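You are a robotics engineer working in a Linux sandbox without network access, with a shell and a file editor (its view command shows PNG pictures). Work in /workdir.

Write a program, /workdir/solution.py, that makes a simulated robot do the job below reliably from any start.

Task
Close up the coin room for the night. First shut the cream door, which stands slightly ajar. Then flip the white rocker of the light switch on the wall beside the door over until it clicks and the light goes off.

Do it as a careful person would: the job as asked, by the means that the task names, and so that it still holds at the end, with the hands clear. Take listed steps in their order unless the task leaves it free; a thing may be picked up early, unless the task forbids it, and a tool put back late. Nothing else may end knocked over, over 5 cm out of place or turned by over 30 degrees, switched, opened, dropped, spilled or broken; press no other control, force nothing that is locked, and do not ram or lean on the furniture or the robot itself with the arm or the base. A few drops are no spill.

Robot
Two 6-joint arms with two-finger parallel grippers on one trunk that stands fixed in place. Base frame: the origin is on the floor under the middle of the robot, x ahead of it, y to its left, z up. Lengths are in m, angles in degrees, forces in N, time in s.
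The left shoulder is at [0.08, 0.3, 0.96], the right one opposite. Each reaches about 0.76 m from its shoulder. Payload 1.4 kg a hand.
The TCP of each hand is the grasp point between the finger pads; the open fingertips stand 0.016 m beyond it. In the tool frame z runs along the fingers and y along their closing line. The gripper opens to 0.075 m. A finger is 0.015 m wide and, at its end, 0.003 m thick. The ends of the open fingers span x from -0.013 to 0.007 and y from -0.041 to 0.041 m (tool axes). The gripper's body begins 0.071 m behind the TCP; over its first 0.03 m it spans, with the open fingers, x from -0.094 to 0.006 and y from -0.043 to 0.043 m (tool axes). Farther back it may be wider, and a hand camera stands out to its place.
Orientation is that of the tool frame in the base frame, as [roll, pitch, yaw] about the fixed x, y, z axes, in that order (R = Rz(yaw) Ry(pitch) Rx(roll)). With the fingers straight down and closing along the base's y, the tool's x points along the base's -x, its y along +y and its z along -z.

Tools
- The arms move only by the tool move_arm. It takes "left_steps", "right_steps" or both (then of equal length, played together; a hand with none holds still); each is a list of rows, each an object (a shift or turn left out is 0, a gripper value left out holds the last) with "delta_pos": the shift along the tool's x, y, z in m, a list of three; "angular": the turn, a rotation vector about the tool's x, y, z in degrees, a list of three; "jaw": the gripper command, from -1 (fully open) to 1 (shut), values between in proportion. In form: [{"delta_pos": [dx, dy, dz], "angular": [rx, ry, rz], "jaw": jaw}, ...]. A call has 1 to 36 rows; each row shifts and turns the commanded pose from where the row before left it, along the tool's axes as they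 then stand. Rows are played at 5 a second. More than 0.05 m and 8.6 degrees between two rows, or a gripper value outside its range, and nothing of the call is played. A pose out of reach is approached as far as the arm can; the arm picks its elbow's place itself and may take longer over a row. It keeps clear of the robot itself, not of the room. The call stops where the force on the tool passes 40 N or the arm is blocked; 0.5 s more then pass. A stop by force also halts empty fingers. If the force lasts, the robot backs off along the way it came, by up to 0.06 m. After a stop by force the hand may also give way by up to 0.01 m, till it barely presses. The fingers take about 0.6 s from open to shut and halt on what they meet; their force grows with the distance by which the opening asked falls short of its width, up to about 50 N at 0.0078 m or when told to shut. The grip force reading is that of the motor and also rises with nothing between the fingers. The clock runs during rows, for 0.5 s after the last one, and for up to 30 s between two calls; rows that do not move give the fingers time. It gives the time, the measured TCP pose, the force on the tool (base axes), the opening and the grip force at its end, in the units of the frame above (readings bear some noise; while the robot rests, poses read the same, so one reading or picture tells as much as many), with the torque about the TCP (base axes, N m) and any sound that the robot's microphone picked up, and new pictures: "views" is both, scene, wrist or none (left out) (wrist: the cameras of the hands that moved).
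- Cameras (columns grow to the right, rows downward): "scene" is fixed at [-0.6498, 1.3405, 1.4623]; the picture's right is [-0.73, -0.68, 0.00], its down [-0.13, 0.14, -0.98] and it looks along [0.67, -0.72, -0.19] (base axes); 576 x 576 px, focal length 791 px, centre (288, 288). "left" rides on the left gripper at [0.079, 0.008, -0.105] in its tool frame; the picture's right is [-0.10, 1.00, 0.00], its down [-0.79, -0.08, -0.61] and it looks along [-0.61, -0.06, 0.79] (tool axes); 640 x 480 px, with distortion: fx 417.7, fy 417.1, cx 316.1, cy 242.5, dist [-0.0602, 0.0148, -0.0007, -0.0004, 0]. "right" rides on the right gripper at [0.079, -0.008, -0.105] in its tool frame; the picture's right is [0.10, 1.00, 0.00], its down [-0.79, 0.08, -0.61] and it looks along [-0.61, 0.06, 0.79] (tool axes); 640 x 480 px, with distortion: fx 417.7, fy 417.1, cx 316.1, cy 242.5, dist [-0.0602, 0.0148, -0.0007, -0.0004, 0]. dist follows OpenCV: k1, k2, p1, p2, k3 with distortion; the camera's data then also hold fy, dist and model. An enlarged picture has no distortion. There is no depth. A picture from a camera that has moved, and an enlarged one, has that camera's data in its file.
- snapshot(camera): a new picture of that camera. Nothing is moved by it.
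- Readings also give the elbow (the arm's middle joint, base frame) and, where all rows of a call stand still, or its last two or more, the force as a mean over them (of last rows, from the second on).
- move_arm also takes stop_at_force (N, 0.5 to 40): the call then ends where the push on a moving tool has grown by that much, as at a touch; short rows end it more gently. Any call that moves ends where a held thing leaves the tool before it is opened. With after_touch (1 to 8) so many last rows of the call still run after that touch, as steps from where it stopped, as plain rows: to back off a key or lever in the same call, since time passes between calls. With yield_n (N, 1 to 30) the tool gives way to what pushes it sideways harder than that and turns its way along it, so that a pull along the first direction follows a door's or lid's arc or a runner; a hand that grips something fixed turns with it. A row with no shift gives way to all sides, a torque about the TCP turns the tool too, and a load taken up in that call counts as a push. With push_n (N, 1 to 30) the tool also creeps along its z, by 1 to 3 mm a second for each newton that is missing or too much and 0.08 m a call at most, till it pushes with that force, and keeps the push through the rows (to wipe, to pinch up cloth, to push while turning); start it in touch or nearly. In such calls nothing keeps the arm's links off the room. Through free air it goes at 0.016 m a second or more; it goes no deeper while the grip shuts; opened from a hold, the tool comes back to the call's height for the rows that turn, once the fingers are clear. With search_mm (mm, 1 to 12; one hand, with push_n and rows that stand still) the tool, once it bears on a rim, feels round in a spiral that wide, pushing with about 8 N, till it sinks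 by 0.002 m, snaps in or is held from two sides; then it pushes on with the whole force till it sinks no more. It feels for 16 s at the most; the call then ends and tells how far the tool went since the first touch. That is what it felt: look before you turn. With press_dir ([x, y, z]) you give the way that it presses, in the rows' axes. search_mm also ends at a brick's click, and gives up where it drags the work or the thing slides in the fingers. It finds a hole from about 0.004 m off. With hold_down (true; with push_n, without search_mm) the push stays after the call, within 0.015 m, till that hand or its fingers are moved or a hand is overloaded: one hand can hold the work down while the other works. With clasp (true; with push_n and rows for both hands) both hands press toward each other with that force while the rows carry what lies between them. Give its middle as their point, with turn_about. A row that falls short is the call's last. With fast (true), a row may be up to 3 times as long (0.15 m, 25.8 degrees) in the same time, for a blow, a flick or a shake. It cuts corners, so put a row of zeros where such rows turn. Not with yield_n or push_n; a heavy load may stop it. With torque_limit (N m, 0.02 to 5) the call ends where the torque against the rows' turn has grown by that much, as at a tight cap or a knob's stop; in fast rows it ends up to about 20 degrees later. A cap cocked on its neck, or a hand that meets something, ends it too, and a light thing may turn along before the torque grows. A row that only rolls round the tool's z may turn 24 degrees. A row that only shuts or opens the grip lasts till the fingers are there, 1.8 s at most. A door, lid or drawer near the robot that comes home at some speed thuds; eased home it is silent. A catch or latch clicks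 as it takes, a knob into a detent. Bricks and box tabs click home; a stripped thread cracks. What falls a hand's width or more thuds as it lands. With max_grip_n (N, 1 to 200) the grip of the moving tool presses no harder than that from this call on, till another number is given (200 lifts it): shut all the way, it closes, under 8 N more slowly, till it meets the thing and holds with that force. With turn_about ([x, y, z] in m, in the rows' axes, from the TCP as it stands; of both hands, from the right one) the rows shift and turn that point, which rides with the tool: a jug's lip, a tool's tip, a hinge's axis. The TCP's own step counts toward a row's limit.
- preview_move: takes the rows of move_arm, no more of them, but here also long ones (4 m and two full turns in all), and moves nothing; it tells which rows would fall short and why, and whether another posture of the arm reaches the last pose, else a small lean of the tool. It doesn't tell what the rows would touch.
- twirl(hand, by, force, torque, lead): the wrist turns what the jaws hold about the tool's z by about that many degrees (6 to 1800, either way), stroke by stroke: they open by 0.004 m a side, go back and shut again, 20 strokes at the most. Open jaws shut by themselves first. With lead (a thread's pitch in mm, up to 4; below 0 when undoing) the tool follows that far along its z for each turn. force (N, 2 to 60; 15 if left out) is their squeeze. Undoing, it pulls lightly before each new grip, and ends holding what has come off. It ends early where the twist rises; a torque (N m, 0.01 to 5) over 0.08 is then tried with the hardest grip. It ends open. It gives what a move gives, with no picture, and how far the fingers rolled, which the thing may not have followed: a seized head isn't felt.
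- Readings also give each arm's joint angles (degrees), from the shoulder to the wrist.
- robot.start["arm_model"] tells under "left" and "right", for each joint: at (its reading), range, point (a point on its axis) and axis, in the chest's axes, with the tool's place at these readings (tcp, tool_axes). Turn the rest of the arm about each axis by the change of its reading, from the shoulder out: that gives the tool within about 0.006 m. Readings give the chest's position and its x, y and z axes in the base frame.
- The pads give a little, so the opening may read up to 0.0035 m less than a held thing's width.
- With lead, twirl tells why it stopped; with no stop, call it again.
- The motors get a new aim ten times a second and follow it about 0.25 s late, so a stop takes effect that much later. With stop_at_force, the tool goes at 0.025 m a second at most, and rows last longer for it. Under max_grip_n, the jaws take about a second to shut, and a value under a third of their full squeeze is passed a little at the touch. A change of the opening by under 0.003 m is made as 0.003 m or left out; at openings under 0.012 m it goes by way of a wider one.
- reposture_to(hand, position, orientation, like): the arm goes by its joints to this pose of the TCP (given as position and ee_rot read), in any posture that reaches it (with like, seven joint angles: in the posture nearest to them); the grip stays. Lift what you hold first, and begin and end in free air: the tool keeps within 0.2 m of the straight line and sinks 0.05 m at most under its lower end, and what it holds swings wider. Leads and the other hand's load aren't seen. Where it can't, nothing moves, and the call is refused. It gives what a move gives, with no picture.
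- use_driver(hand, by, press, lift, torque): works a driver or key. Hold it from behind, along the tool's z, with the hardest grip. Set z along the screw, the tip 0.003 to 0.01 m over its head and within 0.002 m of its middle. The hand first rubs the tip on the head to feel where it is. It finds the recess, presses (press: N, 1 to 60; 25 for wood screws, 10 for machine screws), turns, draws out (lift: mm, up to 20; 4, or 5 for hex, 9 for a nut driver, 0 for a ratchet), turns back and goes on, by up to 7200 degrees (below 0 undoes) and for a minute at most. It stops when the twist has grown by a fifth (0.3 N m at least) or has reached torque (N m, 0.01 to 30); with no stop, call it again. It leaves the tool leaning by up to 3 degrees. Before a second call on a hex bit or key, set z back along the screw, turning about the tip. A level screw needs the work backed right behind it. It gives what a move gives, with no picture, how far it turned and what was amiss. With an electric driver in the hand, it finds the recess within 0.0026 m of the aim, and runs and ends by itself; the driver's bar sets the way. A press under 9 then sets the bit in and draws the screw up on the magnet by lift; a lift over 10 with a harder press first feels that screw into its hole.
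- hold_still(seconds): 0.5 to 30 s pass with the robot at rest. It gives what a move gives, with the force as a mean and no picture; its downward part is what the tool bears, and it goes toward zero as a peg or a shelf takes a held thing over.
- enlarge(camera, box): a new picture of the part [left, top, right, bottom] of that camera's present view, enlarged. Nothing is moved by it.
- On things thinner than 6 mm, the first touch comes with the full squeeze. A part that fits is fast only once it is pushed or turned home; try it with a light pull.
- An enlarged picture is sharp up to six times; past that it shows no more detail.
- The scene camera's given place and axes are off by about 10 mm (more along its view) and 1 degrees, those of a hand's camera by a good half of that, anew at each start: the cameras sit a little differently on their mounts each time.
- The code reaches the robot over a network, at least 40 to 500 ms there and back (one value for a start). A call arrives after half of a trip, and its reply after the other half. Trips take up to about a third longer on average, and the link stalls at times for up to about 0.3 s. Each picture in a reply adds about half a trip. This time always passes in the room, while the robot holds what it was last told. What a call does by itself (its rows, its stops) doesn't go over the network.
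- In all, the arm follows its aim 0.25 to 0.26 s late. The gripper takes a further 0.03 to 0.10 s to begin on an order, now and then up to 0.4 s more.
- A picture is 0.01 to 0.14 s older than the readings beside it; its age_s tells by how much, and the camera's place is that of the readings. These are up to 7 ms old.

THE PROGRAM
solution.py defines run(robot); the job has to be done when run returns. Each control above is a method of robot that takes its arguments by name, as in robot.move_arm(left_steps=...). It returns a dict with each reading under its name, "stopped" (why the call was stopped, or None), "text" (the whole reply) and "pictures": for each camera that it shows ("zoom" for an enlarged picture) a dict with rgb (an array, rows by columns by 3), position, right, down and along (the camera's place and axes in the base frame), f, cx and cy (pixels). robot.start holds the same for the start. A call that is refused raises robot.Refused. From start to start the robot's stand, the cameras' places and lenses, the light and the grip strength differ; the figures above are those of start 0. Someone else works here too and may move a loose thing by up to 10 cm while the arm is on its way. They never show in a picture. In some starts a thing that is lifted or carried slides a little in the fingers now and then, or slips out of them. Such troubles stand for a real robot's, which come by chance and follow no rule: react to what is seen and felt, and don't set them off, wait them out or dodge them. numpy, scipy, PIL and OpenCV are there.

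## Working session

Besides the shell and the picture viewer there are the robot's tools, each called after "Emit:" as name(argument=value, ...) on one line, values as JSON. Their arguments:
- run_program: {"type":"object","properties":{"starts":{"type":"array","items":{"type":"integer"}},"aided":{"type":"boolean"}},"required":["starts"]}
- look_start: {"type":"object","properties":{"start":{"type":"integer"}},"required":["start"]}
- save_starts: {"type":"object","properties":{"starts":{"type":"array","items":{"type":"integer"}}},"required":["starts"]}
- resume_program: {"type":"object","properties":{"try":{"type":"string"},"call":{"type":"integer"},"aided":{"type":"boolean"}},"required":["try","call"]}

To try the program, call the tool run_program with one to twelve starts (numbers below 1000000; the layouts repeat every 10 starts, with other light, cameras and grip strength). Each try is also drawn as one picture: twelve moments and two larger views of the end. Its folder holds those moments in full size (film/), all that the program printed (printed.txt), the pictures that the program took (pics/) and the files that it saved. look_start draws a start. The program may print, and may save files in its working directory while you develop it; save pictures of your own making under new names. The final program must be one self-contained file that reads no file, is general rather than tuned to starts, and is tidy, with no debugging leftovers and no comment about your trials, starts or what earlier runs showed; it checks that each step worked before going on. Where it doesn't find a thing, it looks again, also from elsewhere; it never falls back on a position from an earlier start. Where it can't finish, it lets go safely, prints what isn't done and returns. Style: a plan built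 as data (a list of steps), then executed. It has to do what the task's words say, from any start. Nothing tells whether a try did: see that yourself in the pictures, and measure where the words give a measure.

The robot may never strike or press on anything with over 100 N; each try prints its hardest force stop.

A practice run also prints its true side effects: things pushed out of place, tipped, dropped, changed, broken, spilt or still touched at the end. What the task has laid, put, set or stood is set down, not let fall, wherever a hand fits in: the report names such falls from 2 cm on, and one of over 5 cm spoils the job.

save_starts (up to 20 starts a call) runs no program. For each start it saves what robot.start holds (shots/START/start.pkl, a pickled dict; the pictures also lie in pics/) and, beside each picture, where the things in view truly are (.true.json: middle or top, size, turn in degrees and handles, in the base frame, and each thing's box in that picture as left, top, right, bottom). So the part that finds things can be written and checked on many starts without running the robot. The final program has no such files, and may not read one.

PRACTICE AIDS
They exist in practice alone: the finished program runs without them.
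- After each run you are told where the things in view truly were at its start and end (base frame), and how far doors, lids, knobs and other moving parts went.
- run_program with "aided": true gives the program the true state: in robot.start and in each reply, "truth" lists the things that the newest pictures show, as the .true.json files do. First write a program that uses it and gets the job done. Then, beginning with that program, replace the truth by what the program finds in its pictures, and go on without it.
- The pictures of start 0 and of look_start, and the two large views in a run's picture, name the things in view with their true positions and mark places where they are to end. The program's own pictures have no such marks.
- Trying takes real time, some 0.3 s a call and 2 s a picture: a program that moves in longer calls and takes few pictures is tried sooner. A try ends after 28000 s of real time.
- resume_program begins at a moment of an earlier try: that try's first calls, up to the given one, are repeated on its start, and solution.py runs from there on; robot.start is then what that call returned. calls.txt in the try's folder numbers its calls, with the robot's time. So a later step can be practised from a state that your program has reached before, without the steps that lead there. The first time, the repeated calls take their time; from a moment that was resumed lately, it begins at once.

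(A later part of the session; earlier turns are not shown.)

Emit:
run_program(starts=[0,1,2,3,4,5,6,7,8,9,10,11], aided=true)

```text
start 0: the program ran to its end; ended at 16 s after 6 calls; force stops 0; side effects: none; picture: runs/005_start0/film.png
truly, at the start (base frame, m): door middle [0.624, 0.5, 0.999], turned to 7.0 degrees (shut 0.0, open 100.0); light switch rocker middle [0.636, -0.2, 1.243], turned to 7.0 degrees (shut -7.0, open 7.0); door lever middle [0.589, 0.214, 1.021], turned to -0.0 degrees (shut 0.0, open 40.0)
truly, at the end (base frame, m): door middle [0.624, 0.5, 0.999], turned to 7.0 degrees (shut 0.0, open 100.0); light switch rocker middle [0.636, -0.2, 1.243], turned to 7.0 degrees (shut -7.0, open 7.0); door lever middle [0.589, 0.214, 1.021], turned to -0.0 degrees (shut 0.0, open 40.0)
truly, parts that move: door turns from 0 (shut) to 100 (open) degrees: 7 at the start, 7 to 7 on the way, 7 at the end; light switch rocker turns from -7 (shut) to 7 (open) degrees: 7 at the start, 7 to 7 on the way, 7 at the end; door lever turns from 0 (shut) to 40 (open) degrees: -0 at the start, -0 to -0 on the way, -0 at the end
up [array([-0.0007, -0.0008,  0.0019]), array([-0.0021, -0.0003,  0.0007])] []
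S [array([0.0004, 0.0002, 0.0012]), array([0.0001, 0.0002, 0.0021])] []
A [array([-0.0016,  0.0013, -0.0062]), array([ 0.0002, -0.001 , -0.0032])] []
B [array([ 0.    , -0.0003,  0.0039]), array([ 0.    ,  0.0002, -0.0006])] []
C [array([-0.0018,  0.0011,  0.0003]), array([-0.005 , -0.0004,  0.0014])] []
D [array([-0.0031,  0.0015, -0.0029]), array([-0.0038,  0.0005,  0.0022])] []

start 1: the program ran to its end; ended at 16 s after 6 calls; force stops 0; side effects: none; picture: runs/005_start1/film.png
truly, at the start (base frame, m): door middle [0.574, 0.45, 0.999], turned to 7.0 degrees (shut 0.0, open 100.0); light switch rocker middle [0.586, -0.25, 1.243], turned to 7.0 degrees (shut -7.0, open 7.0); door lever middle [0.539, 0.164, 1.021], turned to -0.0 degrees (shut 0.0, open 40.0)
truly, at the end (base frame, m): door middle [0.574, 0.45, 0.999], turned to 7.0 degrees (shut 0.0, open 100.0); light switch rocker middle [0.586, -0.25, 1.243], turned to 7.0 degrees (shut -7.0, open 7.0); door lever middle [0.539, 0.164, 1.021], turned to -0.0 degrees (shut 0.0, open 40.0)
truly, parts that move: door turns from 0 (shut) to 100 (open) degrees: 7 at the start, 7 to 7 on the way, 7 at the end; light switch rocker turns from -7 (shut) to 7 (open) degrees: 7 at the start, 7 to 7 on the way, 7 at the end; door lever turns from 0 (shut) to 40 (open) degrees: -0 at the start, -0 to -0 on the way, -0 at the end
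up [array([-0.0001,  0.0006,  0.0001]), array([-0.0006, -0.0003,  0.0007])] []
S [array([-0.0002, -0.001 ,  0.0006]), array([-0.0012,  0.0002,  0.0007])] []
A [array([-0.0008,  0.0021, -0.0056]), array([ 0.0002, -0.0003, -0.0015])] []
B [array([ 0.0003, -0.0007,  0.0015]), array([ 0.001 , -0.0001,  0.    ])] []
C [array([-0.0016,  0.0007, -0.0008]), array([-0.0022,  0.001 , -0.0003])] []
D [array([-0.0028,  0.0007, -0.0042]), array([-0.0026, -0.0002, -0.0033])] []

start 2: the program ran to its end; ended at 16 s after 6 calls; force stops 0; side effects: none; picture: runs/005_start2/film.png
truly, at the start (base frame, m): door middle [0.624, 0.45, 0.999], turned to 7.0 degrees (shut 0.0, open 100.0); light switch rocker middle [0.636, -0.25, 1.243], turned to 7.0 degrees (shut -7.0, open 7.0); door lever middle [0.589, 0.164, 1.021], turned to -0.0 degrees (shut 0.0, open 40.0)
truly, at the end (base frame, m): door middle [0.624, 0.45, 0.999], turned to 7.0 degrees (shut 0.0, open 100.0); light switch rocker middle [0.636, -0.25, 1.243], turned to 7.0 degrees (shut -7.0, open 7.0); door lever middle [0.589, 0.164, 1.021], turned to -0.0 degrees (shut 0.0, open 40.0)
truly, parts that move: door turns from 0 (shut) to 100 (open) degrees: 7 at the start, 7 to 7 on the way, 7 at the end; light switch rocker turns from -7 (shut) to 7 (open) degrees: 7 at the start, 7 to 7 on the way, 7 at the end; door lever turns from 0 (shut) to 40 (open) degrees: -0 at the start, -0 to -0 on the way, -0 at the end
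up [array([ 0.0004, -0.0006,  0.0021]), array([0.    , 0.0003, 0.0009])] []
S [array([-0.0002, -0.0003,  0.0017]), array([0.    , 0.0003, 0.0002])] []
A [array([-0.0014,  0.0019, -0.0044]), array([-0.0022,  0.0006, -0.0008])] []
B [array([ 0.0013, -0.0015,  0.003 ]), array([0.0005, 0.0012, 0.0004])] []
C [array([-0.0023,  0.0006, -0.0013]), array([-0.0037, -0.0001,  0.0014])] []
D [array([-0.0019,  0.001 , -0.003 ]), array([-0.003 ,  0.0008,  0.0019])] []

start 3: the program ran to its end; ended at 17 s after 6 calls; force stops 0; side effects: none; picture: runs/005_start3/film.png
truly, at the start (base frame, m): door middle [0.624, 0.5, 0.999], turned to 7.0 degrees (shut 0.0, open 100.0); light switch rocker middle [0.636, -0.2, 1.243], turned to 7.0 degrees (shut -7.0, open 7.0); door lever middle [0.589, 0.214, 1.021], turned to -0.0 degrees (shut 0.0, open 40.0)
truly, at the end (base frame, m): door middle [0.624, 0.5, 0.999], turned to 7.0 degrees (shut 0.0, open 100.0); light switch rocker middle [0.636, -0.2, 1.243], turned to 7.0 degrees (shut -7.0, open 7.0); door lever middle [0.589, 0.214, 1.021], turned to -0.0 degrees (shut 0.0, open 40.0)
truly, parts that move: door turns from 0 (shut) to 100 (open) degrees: 7 at the start, 7 to 7 on the way, 7 at the end; light switch rocker turns from -7 (shut) to 7 (open) degrees: 7 at the start, 7 to 7 on the way, 7 at the end; door lever turns from 0 (shut) to 40 (open) degrees: -0 at the start, -0 to -0 on the way, -0 at the end
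up [array([-0.0005, -0.0004,  0.0018]), array([-0.0003, -0.0004, -0.0003])] []
S [array([-0.0008,  0.    ,  0.0015]), array([-0.0002,  0.0004,  0.0001])] []
A [array([-0.0029,  0.001 , -0.005 ]), array([-0.0008, -0.0021, -0.0014])] []
B [array([0.0004, 0.0002, 0.0039]), array([ 0.0016,  0.0007, -0.0002])] []
C [array([-0.0023,  0.002 , -0.0007]), array([-0.0032, -0.001 ,  0.0035])] []
D [array([-0.0029,  0.0008, -0.004 ]), array([-0.003 , -0.0002,  0.0031])] []

start 4: the program ran to its end; ended at 14 s after 6 calls; force stops 0; side effects: none; picture: runs/005_start4/film.png
truly, at the start (base frame, m): door middle [0.574, 0.45, 0.999], turned to 7.0 degrees (shut 0.0, open 100.0); light switch rocker middle [0.586, -0.25, 1.243], turned to 7.0 degrees (shut -7.0, open 7.0); door lever middle [0.539, 0.164, 1.021], turned to -0.0 degrees (shut 0.0, open 40.0)
truly, at the end (base frame, m): door middle [0.574, 0.45, 0.999], turned to 7.0 degrees (shut 0.0, open 100.0); light switch rocker middle [0.586, -0.25, 1.243], turned to 7.0 degrees (shut -7.0, open 7.0); door lever middle [0.539, 0.164, 1.021], turned to -0.0 degrees (shut 0.0, open 40.0)
truly, parts that move: door turns from 0 (shut) to 100 (open) degrees: 7 at the start, 7 to 7 on the way, 7 at the end; light switch rocker turns from -7 (shut) to 7 (open) degrees: 7 at the start, 7 to 7 on the way, 7 at the end; door lever turns from 0 (shut) to 40 (open) degrees: -0 at the start, -0 to -0 on the way, -0 at the end
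up [array([-0.0007, -0.0004,  0.    ]), array([-0.0001,  0.0018,  0.    ])] []
S [array([-0.0014, -0.001 ,  0.0011]), array([0.    , 0.    , 0.0003])] []
A [array([ 0.0004,  0.0023, -0.005 ]), array([-0.0041, -0.0018, -0.0001])] []
B [array([0.001 , 0.0009, 0.0025]), array([ 0.0007, -0.0021,  0.0006])] []
C [array([-0.0018,  0.0033, -0.0026]), array([-0.0012, -0.0005, -0.0001])] []
D [array([-0.0043,  0.0016, -0.0037]), array([-0.0032, -0.0021, -0.001 ])] []

start 5: the program ran to its end; ended at 15 s after 6 calls; force stops 0; side effects: none; picture: runs/005_start5/film.png
truly, at the start (base frame, m): door middle [0.624, 0.45, 0.999], turned to 7.0 degrees (shut 0.0, open 100.0); light switch rocker middle [0.636, -0.25, 1.243], turned to 7.0 degrees (shut -7.0, open 7.0); door lever middle [0.589, 0.164, 1.021], turned to -0.0 degrees (shut 0.0, open 40.0)
truly, at the end (base frame, m): door middle [0.624, 0.45, 0.999], turned to 7.0 degrees (shut 0.0, open 100.0); light switch rocker middle [0.636, -0.25, 1.243], turned to 7.0 degrees (shut -7.0, open 7.0); door lever middle [0.589, 0.164, 1.021], turned to -0.0 degrees (shut 0.0, open 40.0)
truly, parts that move: door turns from 0 (shut) to 100 (open) degrees: 7 at the start, 7 to 7 on the way, 7 at the end; light switch rocker turns from -7 (shut) to 7 (open) degrees: 7 at the start, 7 to 7 on the way, 7 at the end; door lever turns from 0 (shut) to 40 (open) degrees: -0 at the start, -0 to -0 on the way, -0 at the end
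up [array([ 0.0001, -0.0001,  0.001 ]), array([0.0006, 0.0008, 0.0018])] []
S [array([-0.0002,  0.0009,  0.0014]), array([-0.0007,  0.    ,  0.0016])] []
A [array([-0.0015,  0.0039, -0.0062]), array([-0.0013, -0.0002,  0.0003])] []
B [array([0.0014, 0.0006, 0.0041]), array([ 0.0009,  0.0015, -0.0019])] []
C [array([-0.002 ,  0.0006,  0.0003]), array([-0.0045, -0.0015,  0.0006])] []
D [array([-0.0026,  0.0004, -0.0035]), array([-0.0034, -0.0001, -0.0009])] []

start 6: the program ran to its end; ended at 14 s after 6 calls; force stops 0; side effects: none; picture: runs/005_start6/film.png
truly, at the start (base frame, m): door middle [0.624, 0.5, 0.999], turned to 7.0 degrees (shut 0.0, open 100.0); light switch rocker middle [0.636, -0.2, 1.243], turned to 7.0 degrees (shut -7.0, open 7.0); door lever middle [0.589, 0.214, 1.021], turned to -0.0 degrees (shut 0.0, open 40.0)
truly, at the end (base frame, m): door middle [0.624, 0.5, 0.999], turned to 7.0 degrees (shut 0.0, open 100.0); light switch rocker middle [0.636, -0.2, 1.243], turned to 7.0 degrees (shut -7.0, open 7.0); door lever middle [0.589, 0.214, 1.021], turned to -0.0 degrees (shut 0.0, open 40.0)
truly, parts that move: door turns from 0 (shut) to 100 (open) degrees: 7 at the start, 7 to 7 on the way, 7 at the end; light switch rocker turns from -7 (shut) to 7 (open) degrees: 7 at the start, 7 to 7 on the way, 7 at the end; door lever turns from 0 (shut) to 40 (open) degrees: -0 at the start, -0 to -0 on the way, -0 at the end
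up [array([0.0006, 0.0002, 0.0007]), array([ 0.0011, -0.0001,  0.0001])] []
S [array([-0.0008, -0.0002, -0.0002]), array([-0.0006,  0.0013,  0.0005])] []
A [array([-0.0021,  0.0017, -0.0054]), array([-0.0004,  0.    , -0.0002])] []
B [array([-0.0006,  0.0002,  0.0022]), array([ 0.0026,  0.0019, -0.001 ])] []
C [array([-0.0038,  0.0013,  0.    ]), array([-0.0015,  0.0012,  0.0001])] []
D [array([-0.0046,  0.0008, -0.0036]), array([-0.0015, -0.0003,  0.0014])] []

start 7: the program ran to its end; ended at 15 s after 6 calls; force stops 0; side effects: none; picture: runs/005_start7/film.png
truly, at the start (base frame, m): door middle [0.574, 0.45, 0.999], turned to 7.0 degrees (shut 0.0, open 100.0); light switch rocker middle [0.586, -0.25, 1.243], turned to 7.0 degrees (shut -7.0, open 7.0); door lever middle [0.539, 0.164, 1.021], turned to -0.0 degrees (shut 0.0, open 40.0)
truly, at the end (base frame, m): door middle [0.574, 0.45, 0.999], turned to 7.0 degrees (shut 0.0, open 100.0); light switch rocker middle [0.586, -0.25, 1.243], turned to 7.0 degrees (shut -7.0, open 7.0); door lever middle [0.539, 0.164, 1.021], turned to -0.0 degrees (shut 0.0, open 40.0)
truly, parts that move: door turns from 0 (shut) to 100 (open) degrees: 7 at the start, 7 to 7 on the way, 7 at the end; light switch rocker turns from -7 (shut) to 7 (open) degrees: 7 at the start, 7 to 7 on the way, 7 at the end; door lever turns from 0 (shut) to 40 (open) degrees: -0 at the start, -0 to -0 on the way, -0 at the end
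up [array([-0.0003,  0.0004,  0.0014]), array([-0.0003,  0.0006,  0.0019])] []
S [array([ 0.0004, -0.0005, -0.0006]), array([-0.0003, -0.0003,  0.0007])] []
A [array([-0.0001,  0.0017, -0.0052]), array([ 0.    , -0.0012, -0.0011])] []
B [array([0.0005, 0.    , 0.0023]), array([ 0.001 , -0.0008, -0.0009])] []
C [array([-0.0024,  0.0001, -0.0032]), array([-0.0017, -0.0017, -0.0008])] []
D [array([-0.0035,  0.0019, -0.0054]), array([-0.0027, -0.0022, -0.0045])] []

start 8: the program ran to its end; ended at 15 s after 6 calls; force stops 0; side effects: none; picture: runs/005_start8/film.png
truly, at the start (base frame, m): door middle [0.624, 0.45, 0.999], turned to 7.0 degrees (shut 0.0, open 100.0); light switch rocker middle [0.636, -0.25, 1.243], turned to 7.0 degrees (shut -7.0, open 7.0); door lever middle [0.589, 0.164, 1.021], turned to -0.0 degrees (shut 0.0, open 40.0)
truly, at the end (base frame, m): door middle [0.624, 0.45, 0.999], turned to 7.0 degrees (shut 0.0, open 100.0); light switch rocker middle [0.636, -0.25, 1.243], turned to 7.0 degrees (shut -7.0, open 7.0); door lever middle [0.589, 0.164, 1.021], turned to -0.0 degrees (shut 0.0, open 40.0)
truly, parts that move: door turns from 0 (shut) to 100 (open) degrees: 7 at the start, 7 to 7 on the way, 7 at the end; light switch rocker turns from -7 (shut) to 7 (open) degrees: 7 at the start, 7 to 7 on the way, 7 at the end; door lever turns from 0 (shut) to 40 (open) degrees: -0 at the start, -0 to -0 on the way, -0 at the end
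up [array([0.0004, 0.0006, 0.0022]), array([-0.0006, -0.0004,  0.0013])] []
S [array([ 0.0005, -0.0005,  0.0008]), array([-0.0005, -0.0009,  0.0006])] []
A [array([-0.0004,  0.0013, -0.0047]), array([-0.0021, -0.0002, -0.0021])] []
B [array([ 0.0012, -0.0002,  0.0032]), array([ 0.0006,  0.0001, -0.0001])] []
C [array([-0.0013,  0.0003, -0.0001]), array([-0.0029, -0.0008, -0.0008])] []
D [array([-0.0019,  0.0002, -0.0024]), array([-0.0032,  0.0004, -0.003 ])] []

start 9: the program ran to its end; ended at 15 s after 6 calls; force stops 0; side effects: none; picture: runs/005_start9/film.png
truly, at the start (base frame, m): door middle [0.624, 0.5, 0.999], turned to 7.0 degrees (shut 0.0, open 100.0); light switch rocker middle [0.636, -0.2, 1.243], turned to 7.0 degrees (shut -7.0, open 7.0); door lever middle [0.589, 0.214, 1.021], turned to -0.0 degrees (shut 0.0, open 40.0)
truly, at the end (base frame, m): door middle [0.624, 0.5, 0.999], turned to 7.0 degrees (shut 0.0, open 100.0); light switch rocker middle [0.636, -0.2, 1.243], turned to 7.0 degrees (shut -7.0, open 7.0); door lever middle [0.589, 0.214, 1.021], turned to -0.0 degrees (shut 0.0, open 40.0)
truly, parts that move: door turns from 0 (shut) to 100 (open) degrees: 7 at the start, 7 to 7 on the way, 7 at the end; light switch rocker turns from -7 (shut) to 7 (open) degrees: 7 at the start, 7 to 7 on the way, 7 at the end; door lever turns from 0 (shut) to 40 (open) degrees: -0 at the start, -0 to -0 on the way, -0 at the end
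up [array([ 0.0005, -0.0001,  0.0009]), array([-0.0006,  0.0002,  0.0006])] []
S [array([-0.001 ,  0.0004,  0.0016]), array([ 0.    , -0.0006,  0.0014])] []
A [array([-0.0021,  0.0013, -0.006 ]), array([-0.0003, -0.0021, -0.0008])] []
B [array([0.0002, 0.0001, 0.0034]), array([ 0.0007,  0.0002, -0.0004])] []
C [array([-0.0023,  0.0005, -0.0003]), array([-0.0023, -0.0005,  0.0006])] []
D [array([-0.0031,  0.0008, -0.0042]), array([-0.0031, -0.0007,  0.0017])] []

start 10: the program ran to its end; ended at 16 s after 6 calls; force stops 0; side effects: none; picture: runs/005_start10/film.png
truly, at the start (base frame, m): door middle [0.624, 0.5, 0.999], turned to 7.0 degrees (shut 0.0, open 100.0); light switch rocker middle [0.636, -0.2, 1.243], turned to 7.0 degrees (shut -7.0, open 7.0); door lever middle [0.589, 0.214, 1.021], turned to -0.0 degrees (shut 0.0, open 40.0)
truly, at the end (base frame, m): door middle [0.624, 0.5, 0.999], turned to 7.0 degrees (shut 0.0, open 100.0); light switch rocker middle [0.636, -0.2, 1.243], turned to 7.0 degrees (shut -7.0, open 7.0); door lever middle [0.589, 0.214, 1.021], turned to -0.0 degrees (shut 0.0, open 40.0)
truly, parts that move: door turns from 0 (shut) to 100 (open) degrees: 7 at the start, 7 to 7 on the way, 7 at the end; light switch rocker turns from -7 (shut) to 7 (open) degrees: 7 at the start, 7 to 7 on the way, 7 at the end; door lever turns from 0 (shut) to 40 (open) degrees: -0 at the start, -0 to -0 on the way, -0 at the end
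up [array([0.0007, 0.0008, 0.0019]), array([-0.0002,  0.0008,  0.0028])] []
S [array([-0.0002, -0.0005,  0.0012]), array([-0.0002, -0.0006,  0.0023])] []
A [array([-0.0021,  0.0018, -0.0055]), array([-0.0001, -0.0007, -0.0005])] []
B [array([0.0004, 0.0006, 0.0041]), array([0.001 , 0.0014, 0.0004])] []
C [array([-0.0021,  0.0012, -0.0001]), array([-0.0029, -0.0013,  0.0001])] []
D [array([-0.0036,  0.0017, -0.0038]), array([-0.003 , -0.0019,  0.0008])] []

start 11: the program ran to its end; ended at 14 s after 6 calls; force stops 0; side effects: none; picture: runs/005_start11/film.png
truly, at the start (base frame, m): door middle [0.574, 0.45, 0.999], turned to 7.0 degrees (shut 0.0, open 100.0); light switch rocker middle [0.586, -0.25, 1.243], turned to 7.0 degrees (shut -7.0, open 7.0); door lever middle [0.539, 0.164, 1.021], turned to -0.0 degrees (shut 0.0, open 40.0)
truly, at the end (base frame, m): door middle [0.574, 0.45, 0.999], turned to 7.0 degrees (shut 0.0, open 100.0); light switch rocker middle [0.586, -0.25, 1.243], turned to 7.0 degrees (shut -7.0, open 7.0); door lever middle [0.539, 0.164, 1.021], turned to -0.0 degrees (shut 0.0, open 40.0)
truly, parts that move: door turns from 0 (shut) to 100 (open) degrees: 7 at the start, 7 to 7 on the way, 7 at the end; light switch rocker turns from -7 (shut) to 7 (open) degrees: 7 at the start, 7 to 7 on the way, 7 at the end; door lever turns from 0 (shut) to 40 (open) degrees: -0 at the start, -0 to -0 on the way, -0 at the end
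up [array([-0.0019,  0.0007,  0.0006]), array([ 0.0002, -0.0014,  0.0012])] []
S [array([-0.0002, -0.0002,  0.0006]), array([-0.0005,  0.    ,  0.0011])] []
A [array([-0.0001,  0.0004, -0.0055]), array([ 0.0002, -0.0007, -0.0014])] []
B [array([-0.0006, -0.0008,  0.0021]), array([-0.0003,  0.0007, -0.001 ])] []
C [array([-0.0027,  0.0005, -0.0019]), array([-0.0012,  0.0016, -0.0008])] []
D [array([-0.0029,  0.0014, -0.0038]), array([-0.0031,  0.0004, -0.0039])] []
```

```bash
cd /workdir; cat > my/data.py <<'EOF'
import pickle,glob,numpy as np,cv2
from scipy.spatial.transform import Rotation as Ro
np.set_printoptions(precision=3,suppress=True,linewidth=200)
def load(pat='runs/005_start*'):
    D={}
    for d in sorted(glob.glob('/workdir/'+pat),key=lambda s:int(s.split('start')[-1])):
        D[int(d.split('start')[-1])]=dict(pickle.load(open(d+'/log.pkl','rb')))
    return D
def facing(c,centre,half,scale):
    # centre: (u,v) slopes with u=-y/x, v=-z/x
    u,v=np.meshgrid(centre[0]+np.arange(-half[0],half[0])/scale,centre[1]+np.arange(-half[1],half[1])/scale)
    d=np.stack([np.ones_like(u),-u,-v],-1)
    z=d@c['along'];x=d@c['right']/z;y=d@c['down']/z
    k1,k2,p1,p2,k3=c['dist'];r2=x*x+y*y;g=1+k1*r2+k2*r2*r2
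    mx=c['f']*(x*g+2*p1*x*y+p2*(r2+2*x*x))+c['cx'];my=c['fy']*(y*g+p1*(r2+2*y*y)+2*p2*x*y)+c['cy']
    return cv2.remap(c['rgb'],mx.astype('f4'),my.astype('f4'),cv2.INTER_LINEAR)
def tile(ims,n,name):
    while len(ims)%n: ims.append(np.zeros_like(ims[0]))
    cv2.imwrite('/workdir/my/'+name,np.vstack([np.hstack(ims[i:i+n]) for i in range(0,len(ims),n)])[...,::-1])
EOF
cat > my/v1.py <<'EOF'
from data import *
D=load()
for h,name in(('left','door lever'),('right','light switch rocker')):
    ims=[]
    for s in (0,1,2,3,4,8):
        T={t['name']:t for t in D[s]['start']['truth']}
        P=np.array(T[name]['handles'][0] if h=='left' else T[name]['pivot'])
        for tag in 'SABCD':
            c=D[s][tag]['pictures'][h];d=P-c['position']
            ims.append(facing(c,(-d[1]/d[0],-d[2]/d[0]),(150,110),d[0]*1000*(1 if h=='left' else 1.5)))
    tile(ims,5,f'f_{h}.png')
EOF
cd my; python3 v1.py
```

```text
(no output)
```

View /workdir/my/f_left.png

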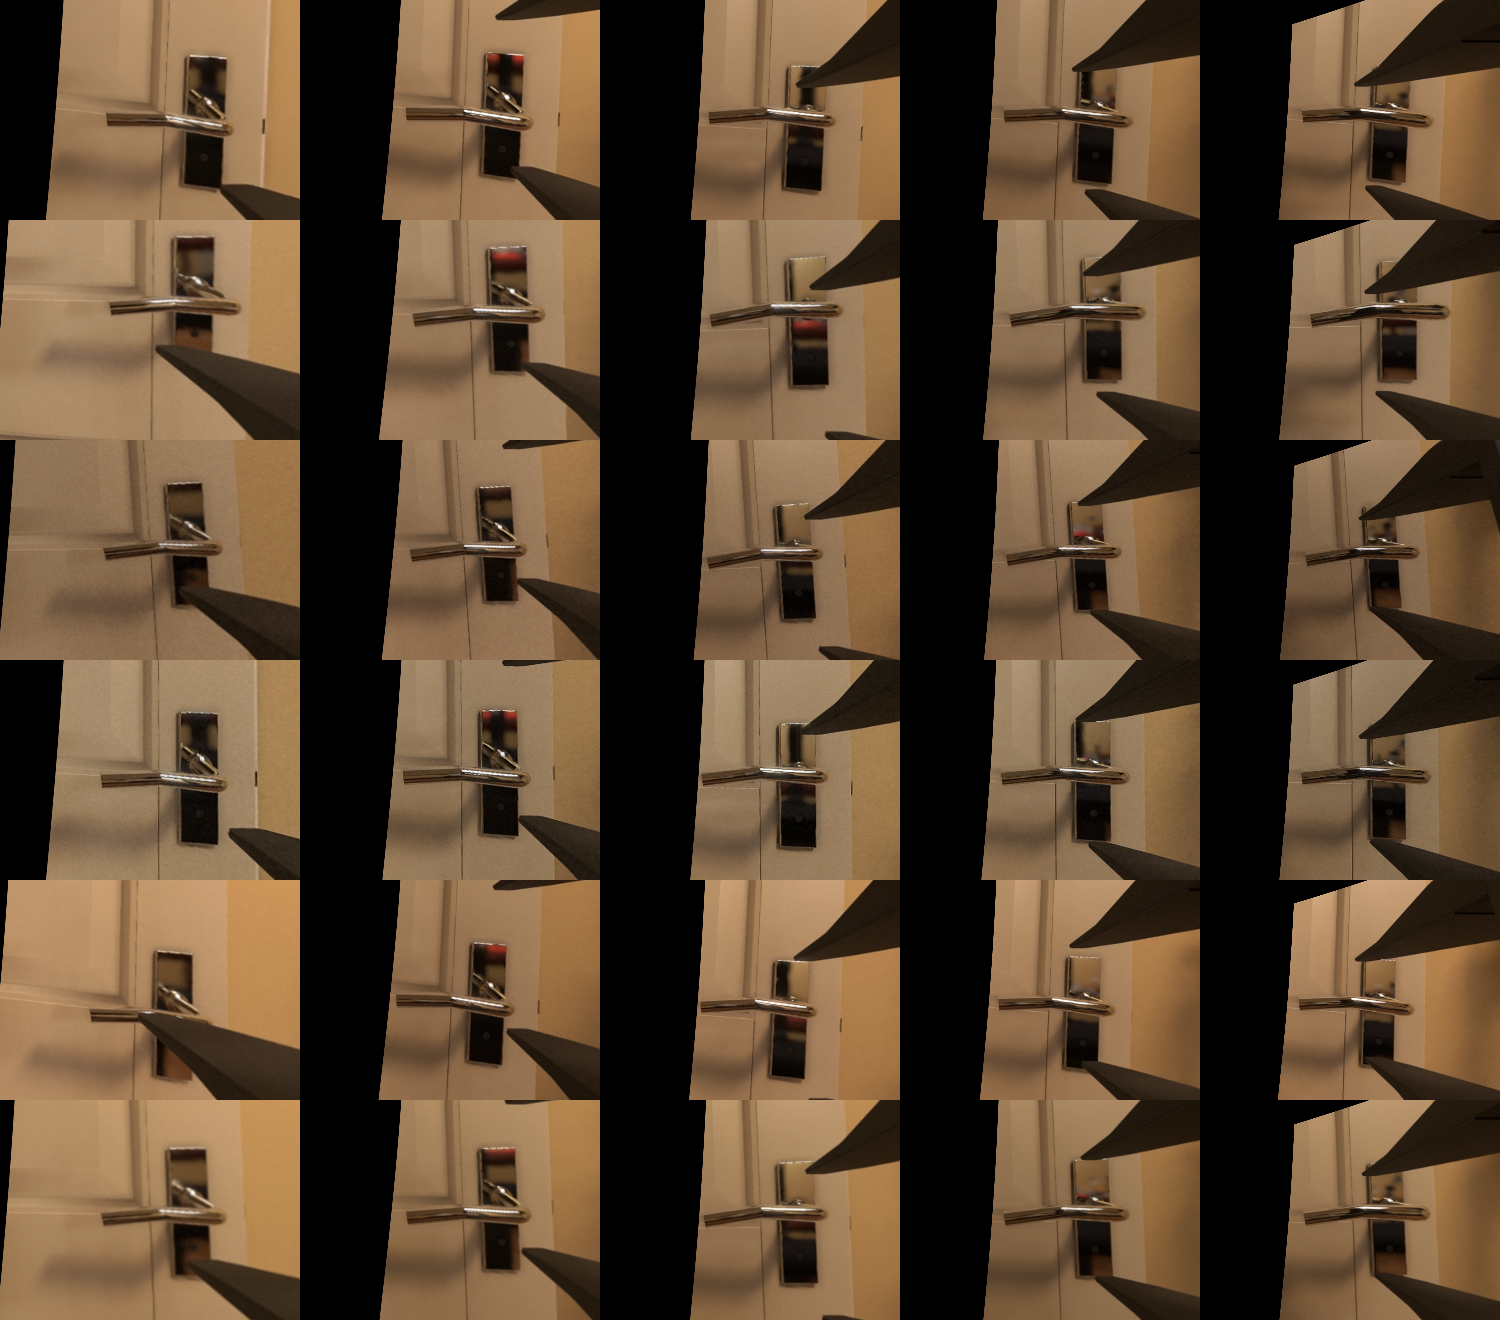

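View /workdir/my/f_right.png

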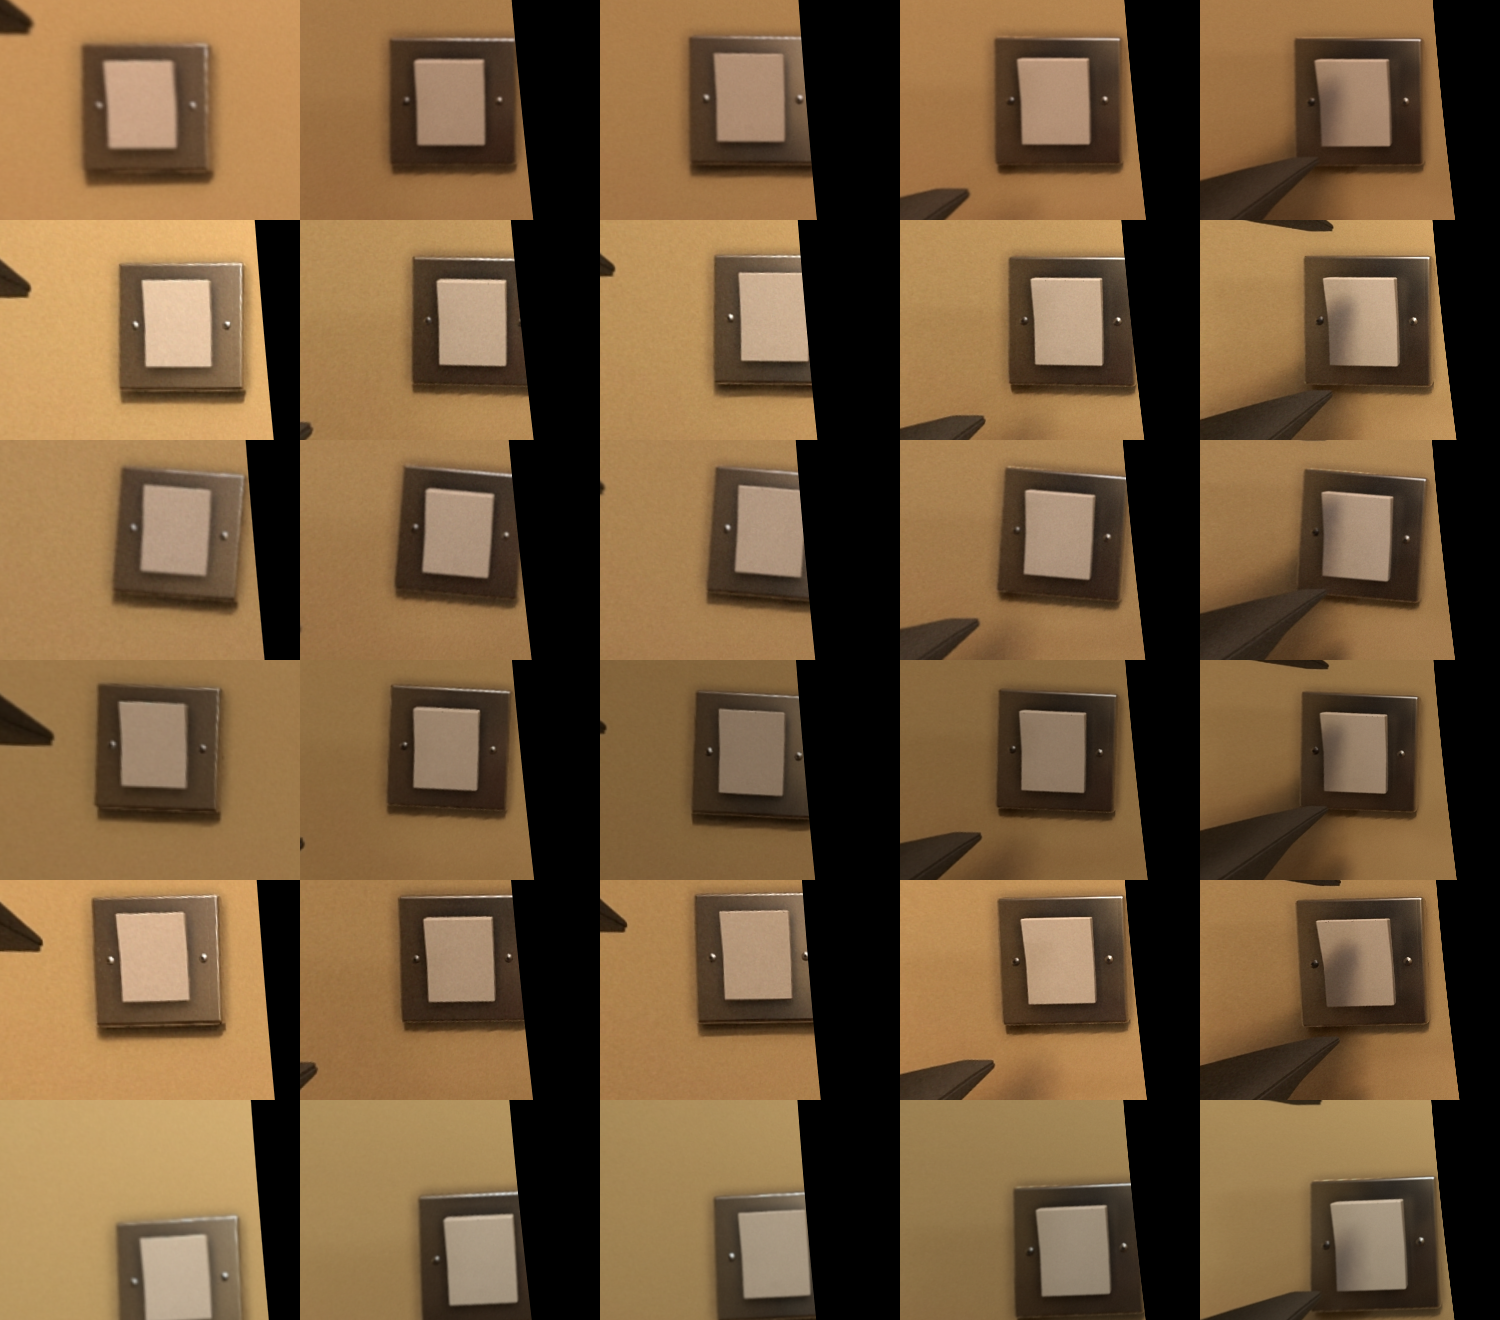

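```bash
cd /workdir/my; cat > per.py <<'EOF'
import cv2
import numpy as np
from scipy import ndimage
from scipy.optimize import least_squares
from scipy.spatial.transform import Rotation

TIP = np.array([0.004, 0.039, 0.016])

def pose_of(reply, side):
    return (np.array(reply[side + "_position"], float),
            Rotation.from_euler("xyz", reply[side + "_ee_rot"], degrees=True).as_matrix())

def camera_axes(picture):
    return np.array([picture["right"], picture["down"], picture["along"]], float)

def lens(picture):
    matrix = np.array([[picture["f"], 0, picture["cx"]], [0, picture.get("fy", picture["f"]), picture["cy"]], [0, 0, 1]])
    return matrix, np.array(picture.get("dist", np.zeros(5)), float)

def finger_mask(pictures):
    greys = [cv2.GaussianBlur(p["rgb"][..., 0].astype(np.float32), (0, 0), 1.0) for p in pictures]
    brightest = np.max([g / np.percentile(g, 75) for g in greys], axis=0)
    labels, _ = ndimage.label(ndimage.binary_opening(brightest < 0.55))
    return ndimage.binary_fill_holes(np.isin(labels, labels[-1][labels[-1] > 0]))

def fingertips(mask):
    half = mask.shape[1] // 2
    tips = []
    for first in (0, half):
        rows, columns = np.nonzero(mask[:, first:first + half])
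        end = rows <= rows.min() + 4
        tips.append((first + columns[end].mean(), rows.min()))
    return np.array(tips, float)

def camera_mount(picture, pose, tips):
    rays = np.c_[cv2.undistortPoints(tips[:, None], *lens(picture))[:, 0], [1, 1]] @ camera_axes(picture) @ pose[1]
    rays /= np.linalg.norm(rays, axis=1, keepdims=True)
    across = [np.eye(3) - np.outer(ray, ray) for ray in rays]
    return np.linalg.solve(sum(across), sum(a @ (TIP * [1, s, 1]) for a, s in zip(across, (-1, 1))))

class WallView:
    def __init__(self, picture, hidden, distance, reach=(1.4, 0.9)):
        self.scale = 1000 * distance
        self.middle = np.round(np.array(reach) * self.scale)
        grid = np.stack(np.meshgrid(np.arange(2 * self.middle[0]), np.arange(2 * self.middle[1])), -1)
        local = self.rays(grid) @ camera_axes(picture).T
        flat = local[..., :2] / np.maximum(local[..., 2:], 0.05)
        matrix, dist = lens(picture)
        r2 = np.minimum((flat ** 2).sum(-1, keepdims=True), 2)
        source = (flat * (1 + dist[0] * r2 + dist[1] * r2 ** 2) * matrix[[0, 1], [0, 1]] + matrix[:2, 2]).astype(np.float32)
        self.rgb = cv2.remap(picture["rgb"].astype(np.float32), source, None, cv2.INTER_LINEAR, borderMode=cv2.BORDER_REPLICATE)
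        clear = ~ndimage.binary_dilation(hidden, iterations=3)
        self.clear = cv2.remap(clear.astype(np.uint8), source, None, cv2.INTER_NEAREST) > 0
        self.margin = cv2.distanceTransform(np.pad(self.clear, 1).astype(np.uint8), cv2.DIST_L2, 3)[1:-1, 1:-1]

    def rays(self, pixels):
        slopes = (np.asarray(pixels, float) - self.middle) / self.scale
        return np.concatenate([np.ones_like(slopes[..., :1]), -slopes], axis=-1)

def find_lever(view, dbg=None):
    grey = np.log(cv2.GaussianBlur(view.rgb.mean(-1), (0, 0), sigmaX=1.0, sigmaY=0.5) + 10)
    upright = np.ones((15, 1), np.uint8)
    streaks = cv2.morphologyEx(grey, cv2.MORPH_CLOSE, upright) - cv2.morphologyEx(grey, cv2.MORPH_OPEN, upright)
    shine = cv2.GaussianBlur(np.minimum(streaks, 0.6) * view.clear, (0, 0), sigmaX=0.5, sigmaY=4.0)
    gain = np.where(view.clear, shine - 0.22, -1.0)
    total = np.zeros_like(gain)
    for column in range(1, gain.shape[1]):
        before = total[:, column - 1]
        total[:, column] = np.maximum(gain[:, column] + np.maximum(before, ndimage.maximum_filter1d(before, 3) - 0.05), 0)
    row, column = np.unravel_index(total.argmax(), total.shape)
    score = total.max()
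    path = []
    while total[row, column] > 0 and 0 < row < len(total) - 1:
        path.append((column, row))
        column -= 1
        row += np.argmax(total[row - 1:row + 2, column] - [0.05, 0, 0.05]) - 1
    path = np.array(path[::-1])
    if dbg is not None: dbg.update(shine=shine, path=path, score=score)
    if len(path) < 60 or score < 10 or view.margin[path[:, 1], path[:, 0]].min() < 5:
        return None
    return path[[0, -1]].astype(float)
EOF
cat > t1.py <<'EOF'
from data import *
from per import *
import time
D=load()
ims=[];MT={}
for s in D:
    for h in('left','right'):
        pics=[D[s][t]['pictures'][h] for t in('start','S','A')]
        m=finger_mask(pics);tips=fingertips(m)
        pose=pose_of(D[s]['S'],h);c=camera_mount(pics[1],pose,tips)
        off=c-pose[1].T@(pics[1]['position']-pose[0])
        m2=finger_mask(pics[:2]);m3=finger_mask([D[s][t]['pictures'][h] for t in 'ABCD'])
        print(s,h,tips.ravel().round(),(fingertips(m2)-tips).ravel().round(),(fingertips(m3)-tips).ravel().round(),(off*1000).round(1),(camera_axes(pics[1])@pose[1]@off*1000).round(1))
        MT[s,h]=off
        im=pics[1]['rgb'].copy();im[m^ndimage.binary_erosion(m,iterations=2)]=(0,255,0)
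        ims.append(cv2.resize(im,(256,192),interpolation=cv2.INTER_AREA))
print(np.mean(list(MT.values()),0),np.std(list(MT.values()),0))
tile(ims,6,'t.png')
EOF
python3 t1.py
```

```text
0 left [179. 206. 413. 187.] [0. 0. 0. 0.] [ 0.  0. -0.  0.] [-4.5  7.4  2.3] [7.8 1.5 4.2]
0 right [183. 188. 431. 208.] [0. 0. 0. 0.] [0. 0. 0. 0.] [-6.7  3.   9.5] [ 2.3 -0.3 11.8]
1 left [216. 225. 448. 207.] [0. 0. 0. 0.] [-0. -1. -0.  0.] [ 3.3 -3.9  4.3] [-4.2 -5.   1.6]
1 right [193. 172. 441. 194.] [0. 0. 0. 0.] [0. 0. 0. 0.] [-10.4   0.1   7. ] [-0.9  3.9 11.9]
2 left [219. 214. 431. 196.] [0. 0. 0. 0.] [-0.  0. -0.  0.] [  8.3  -1.1 -10.3] [ -1.9  -0.2 -13.1]
2 right [192. 178. 423. 198.] [0. 0. 0. 0.] [0. 0. 0. 0.] [-4.1  3.  -0.7] [2.6 3.9 2.1]
3 left [197. 213. 435. 195.] [0. 0. 0. 0.] [-0.  0.  0.  0.] [-3.4  1.3  6.4] [ 1.6 -1.3  7.1]
3 right [209. 178. 422. 198.] [0. 0. 0. 0.] [ 0.  0. -0.  0.] [  1.4  -0.8 -11.7] [ -0.7   6.  -10.1]
4 left [201. 205. 429. 185.] [0. 0. 0. 0.] [ 0. -1.  0.  0.] [-2.3  1.8 -0.6] [2.  2.1 0.8]
4 right [190. 166. 428. 187.] [0. 0. 0. 0.] [-0.  0.  0.  0.] [-9.8  2.9  0.6] [1.9 7.6 6.6]
5 left [202. 207. 437. 186.] [0. 0. 0. 0.] [-0.  0.  0.  0.] [-3.7 -0.   3.4] [0.3 0.8 4.9]
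5 right [177. 185. 425. 204.] [0. 0. 0. 0.] [-0. -1. -0.  0.] [-7.5  5.2  8.5] [ 4.4  1.1 11.6]
6 left [202. 195. 429. 176.] [0. 0. 0. 0.] [-0.  0. -0.  0.] [-4.7  1.8 -3.6] [ 2.3  5.7 -0.1]
6 right [208. 185. 437. 204.] [0. 0. 0. 0.] [-0.  0.  0.  0.] [-2.7 -2.3  0. ] [-2.6  1.9  1.5]
7 left [197. 220. 425. 200.] [0. 0. 0. 0.] [-0.  0.  0.  0.] [2.4 3.5 1.5] [ 3.2 -3.1 -0.5]
7 right [224. 199. 443. 219.] [0. 0. 0. 0.] [-0.  0. -0.  0.] [ 4.5 -7.2 -2.2] [-6.7 -2.8 -5. ]
8 left [209. 222. 439. 202.] [0. 0. 0. 0.] [-0.  0.  0.  0.] [ 2.2 -1.1  2.9] [-1.3 -3.5  1. ]
8 right [184. 185. 467. 208.] [0. 0. 0. 0.] [ 0. -1.  0.  0.] [-15.7  -1.8  23.5] [-3.4 -2.1 28. ]
9 left [194. 205. 440. 184.] [0. 0. 0. 0.] [-0.  0. -0.  0.] [-6.7  0.5  7. ] [1.2 1.  9.6]
9 right [189. 197. 401. 214.] [0. 0. 0. 0.] [0. 0. 0. 0.] [ 8.1  6.6 -8.4] [  7.4  -0.7 -11.2]
10 left [208. 204. 452. 184.] [0. 0. 0. 0.] [-0. -1.  0.  0.] [-6.  -4.3  6. ] [-3.7  1.3  8.7]
10 right [199. 175. 445. 196.] [0. 0. 0. 0.] [ 0.  0. -0.  0.] [-9.3 -1.2  6.3] [-2.1  3.4 10.6]
11 left [193. 220. 426. 202.] [ 0.  0. -0. -1.] [-0.  0.  0.  0.] [0.9 3.9 5.2] [ 3.8 -4.3  3.3]
11 right [192. 200. 425. 217.] [0. 0. 0. 0.] [-0.  0.  0.  0.] [0.1 2.3 3.8] [ 2.3 -2.2  3.1]
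[-0.003  0.001  0.003] [0.006 0.003 0.007]
```

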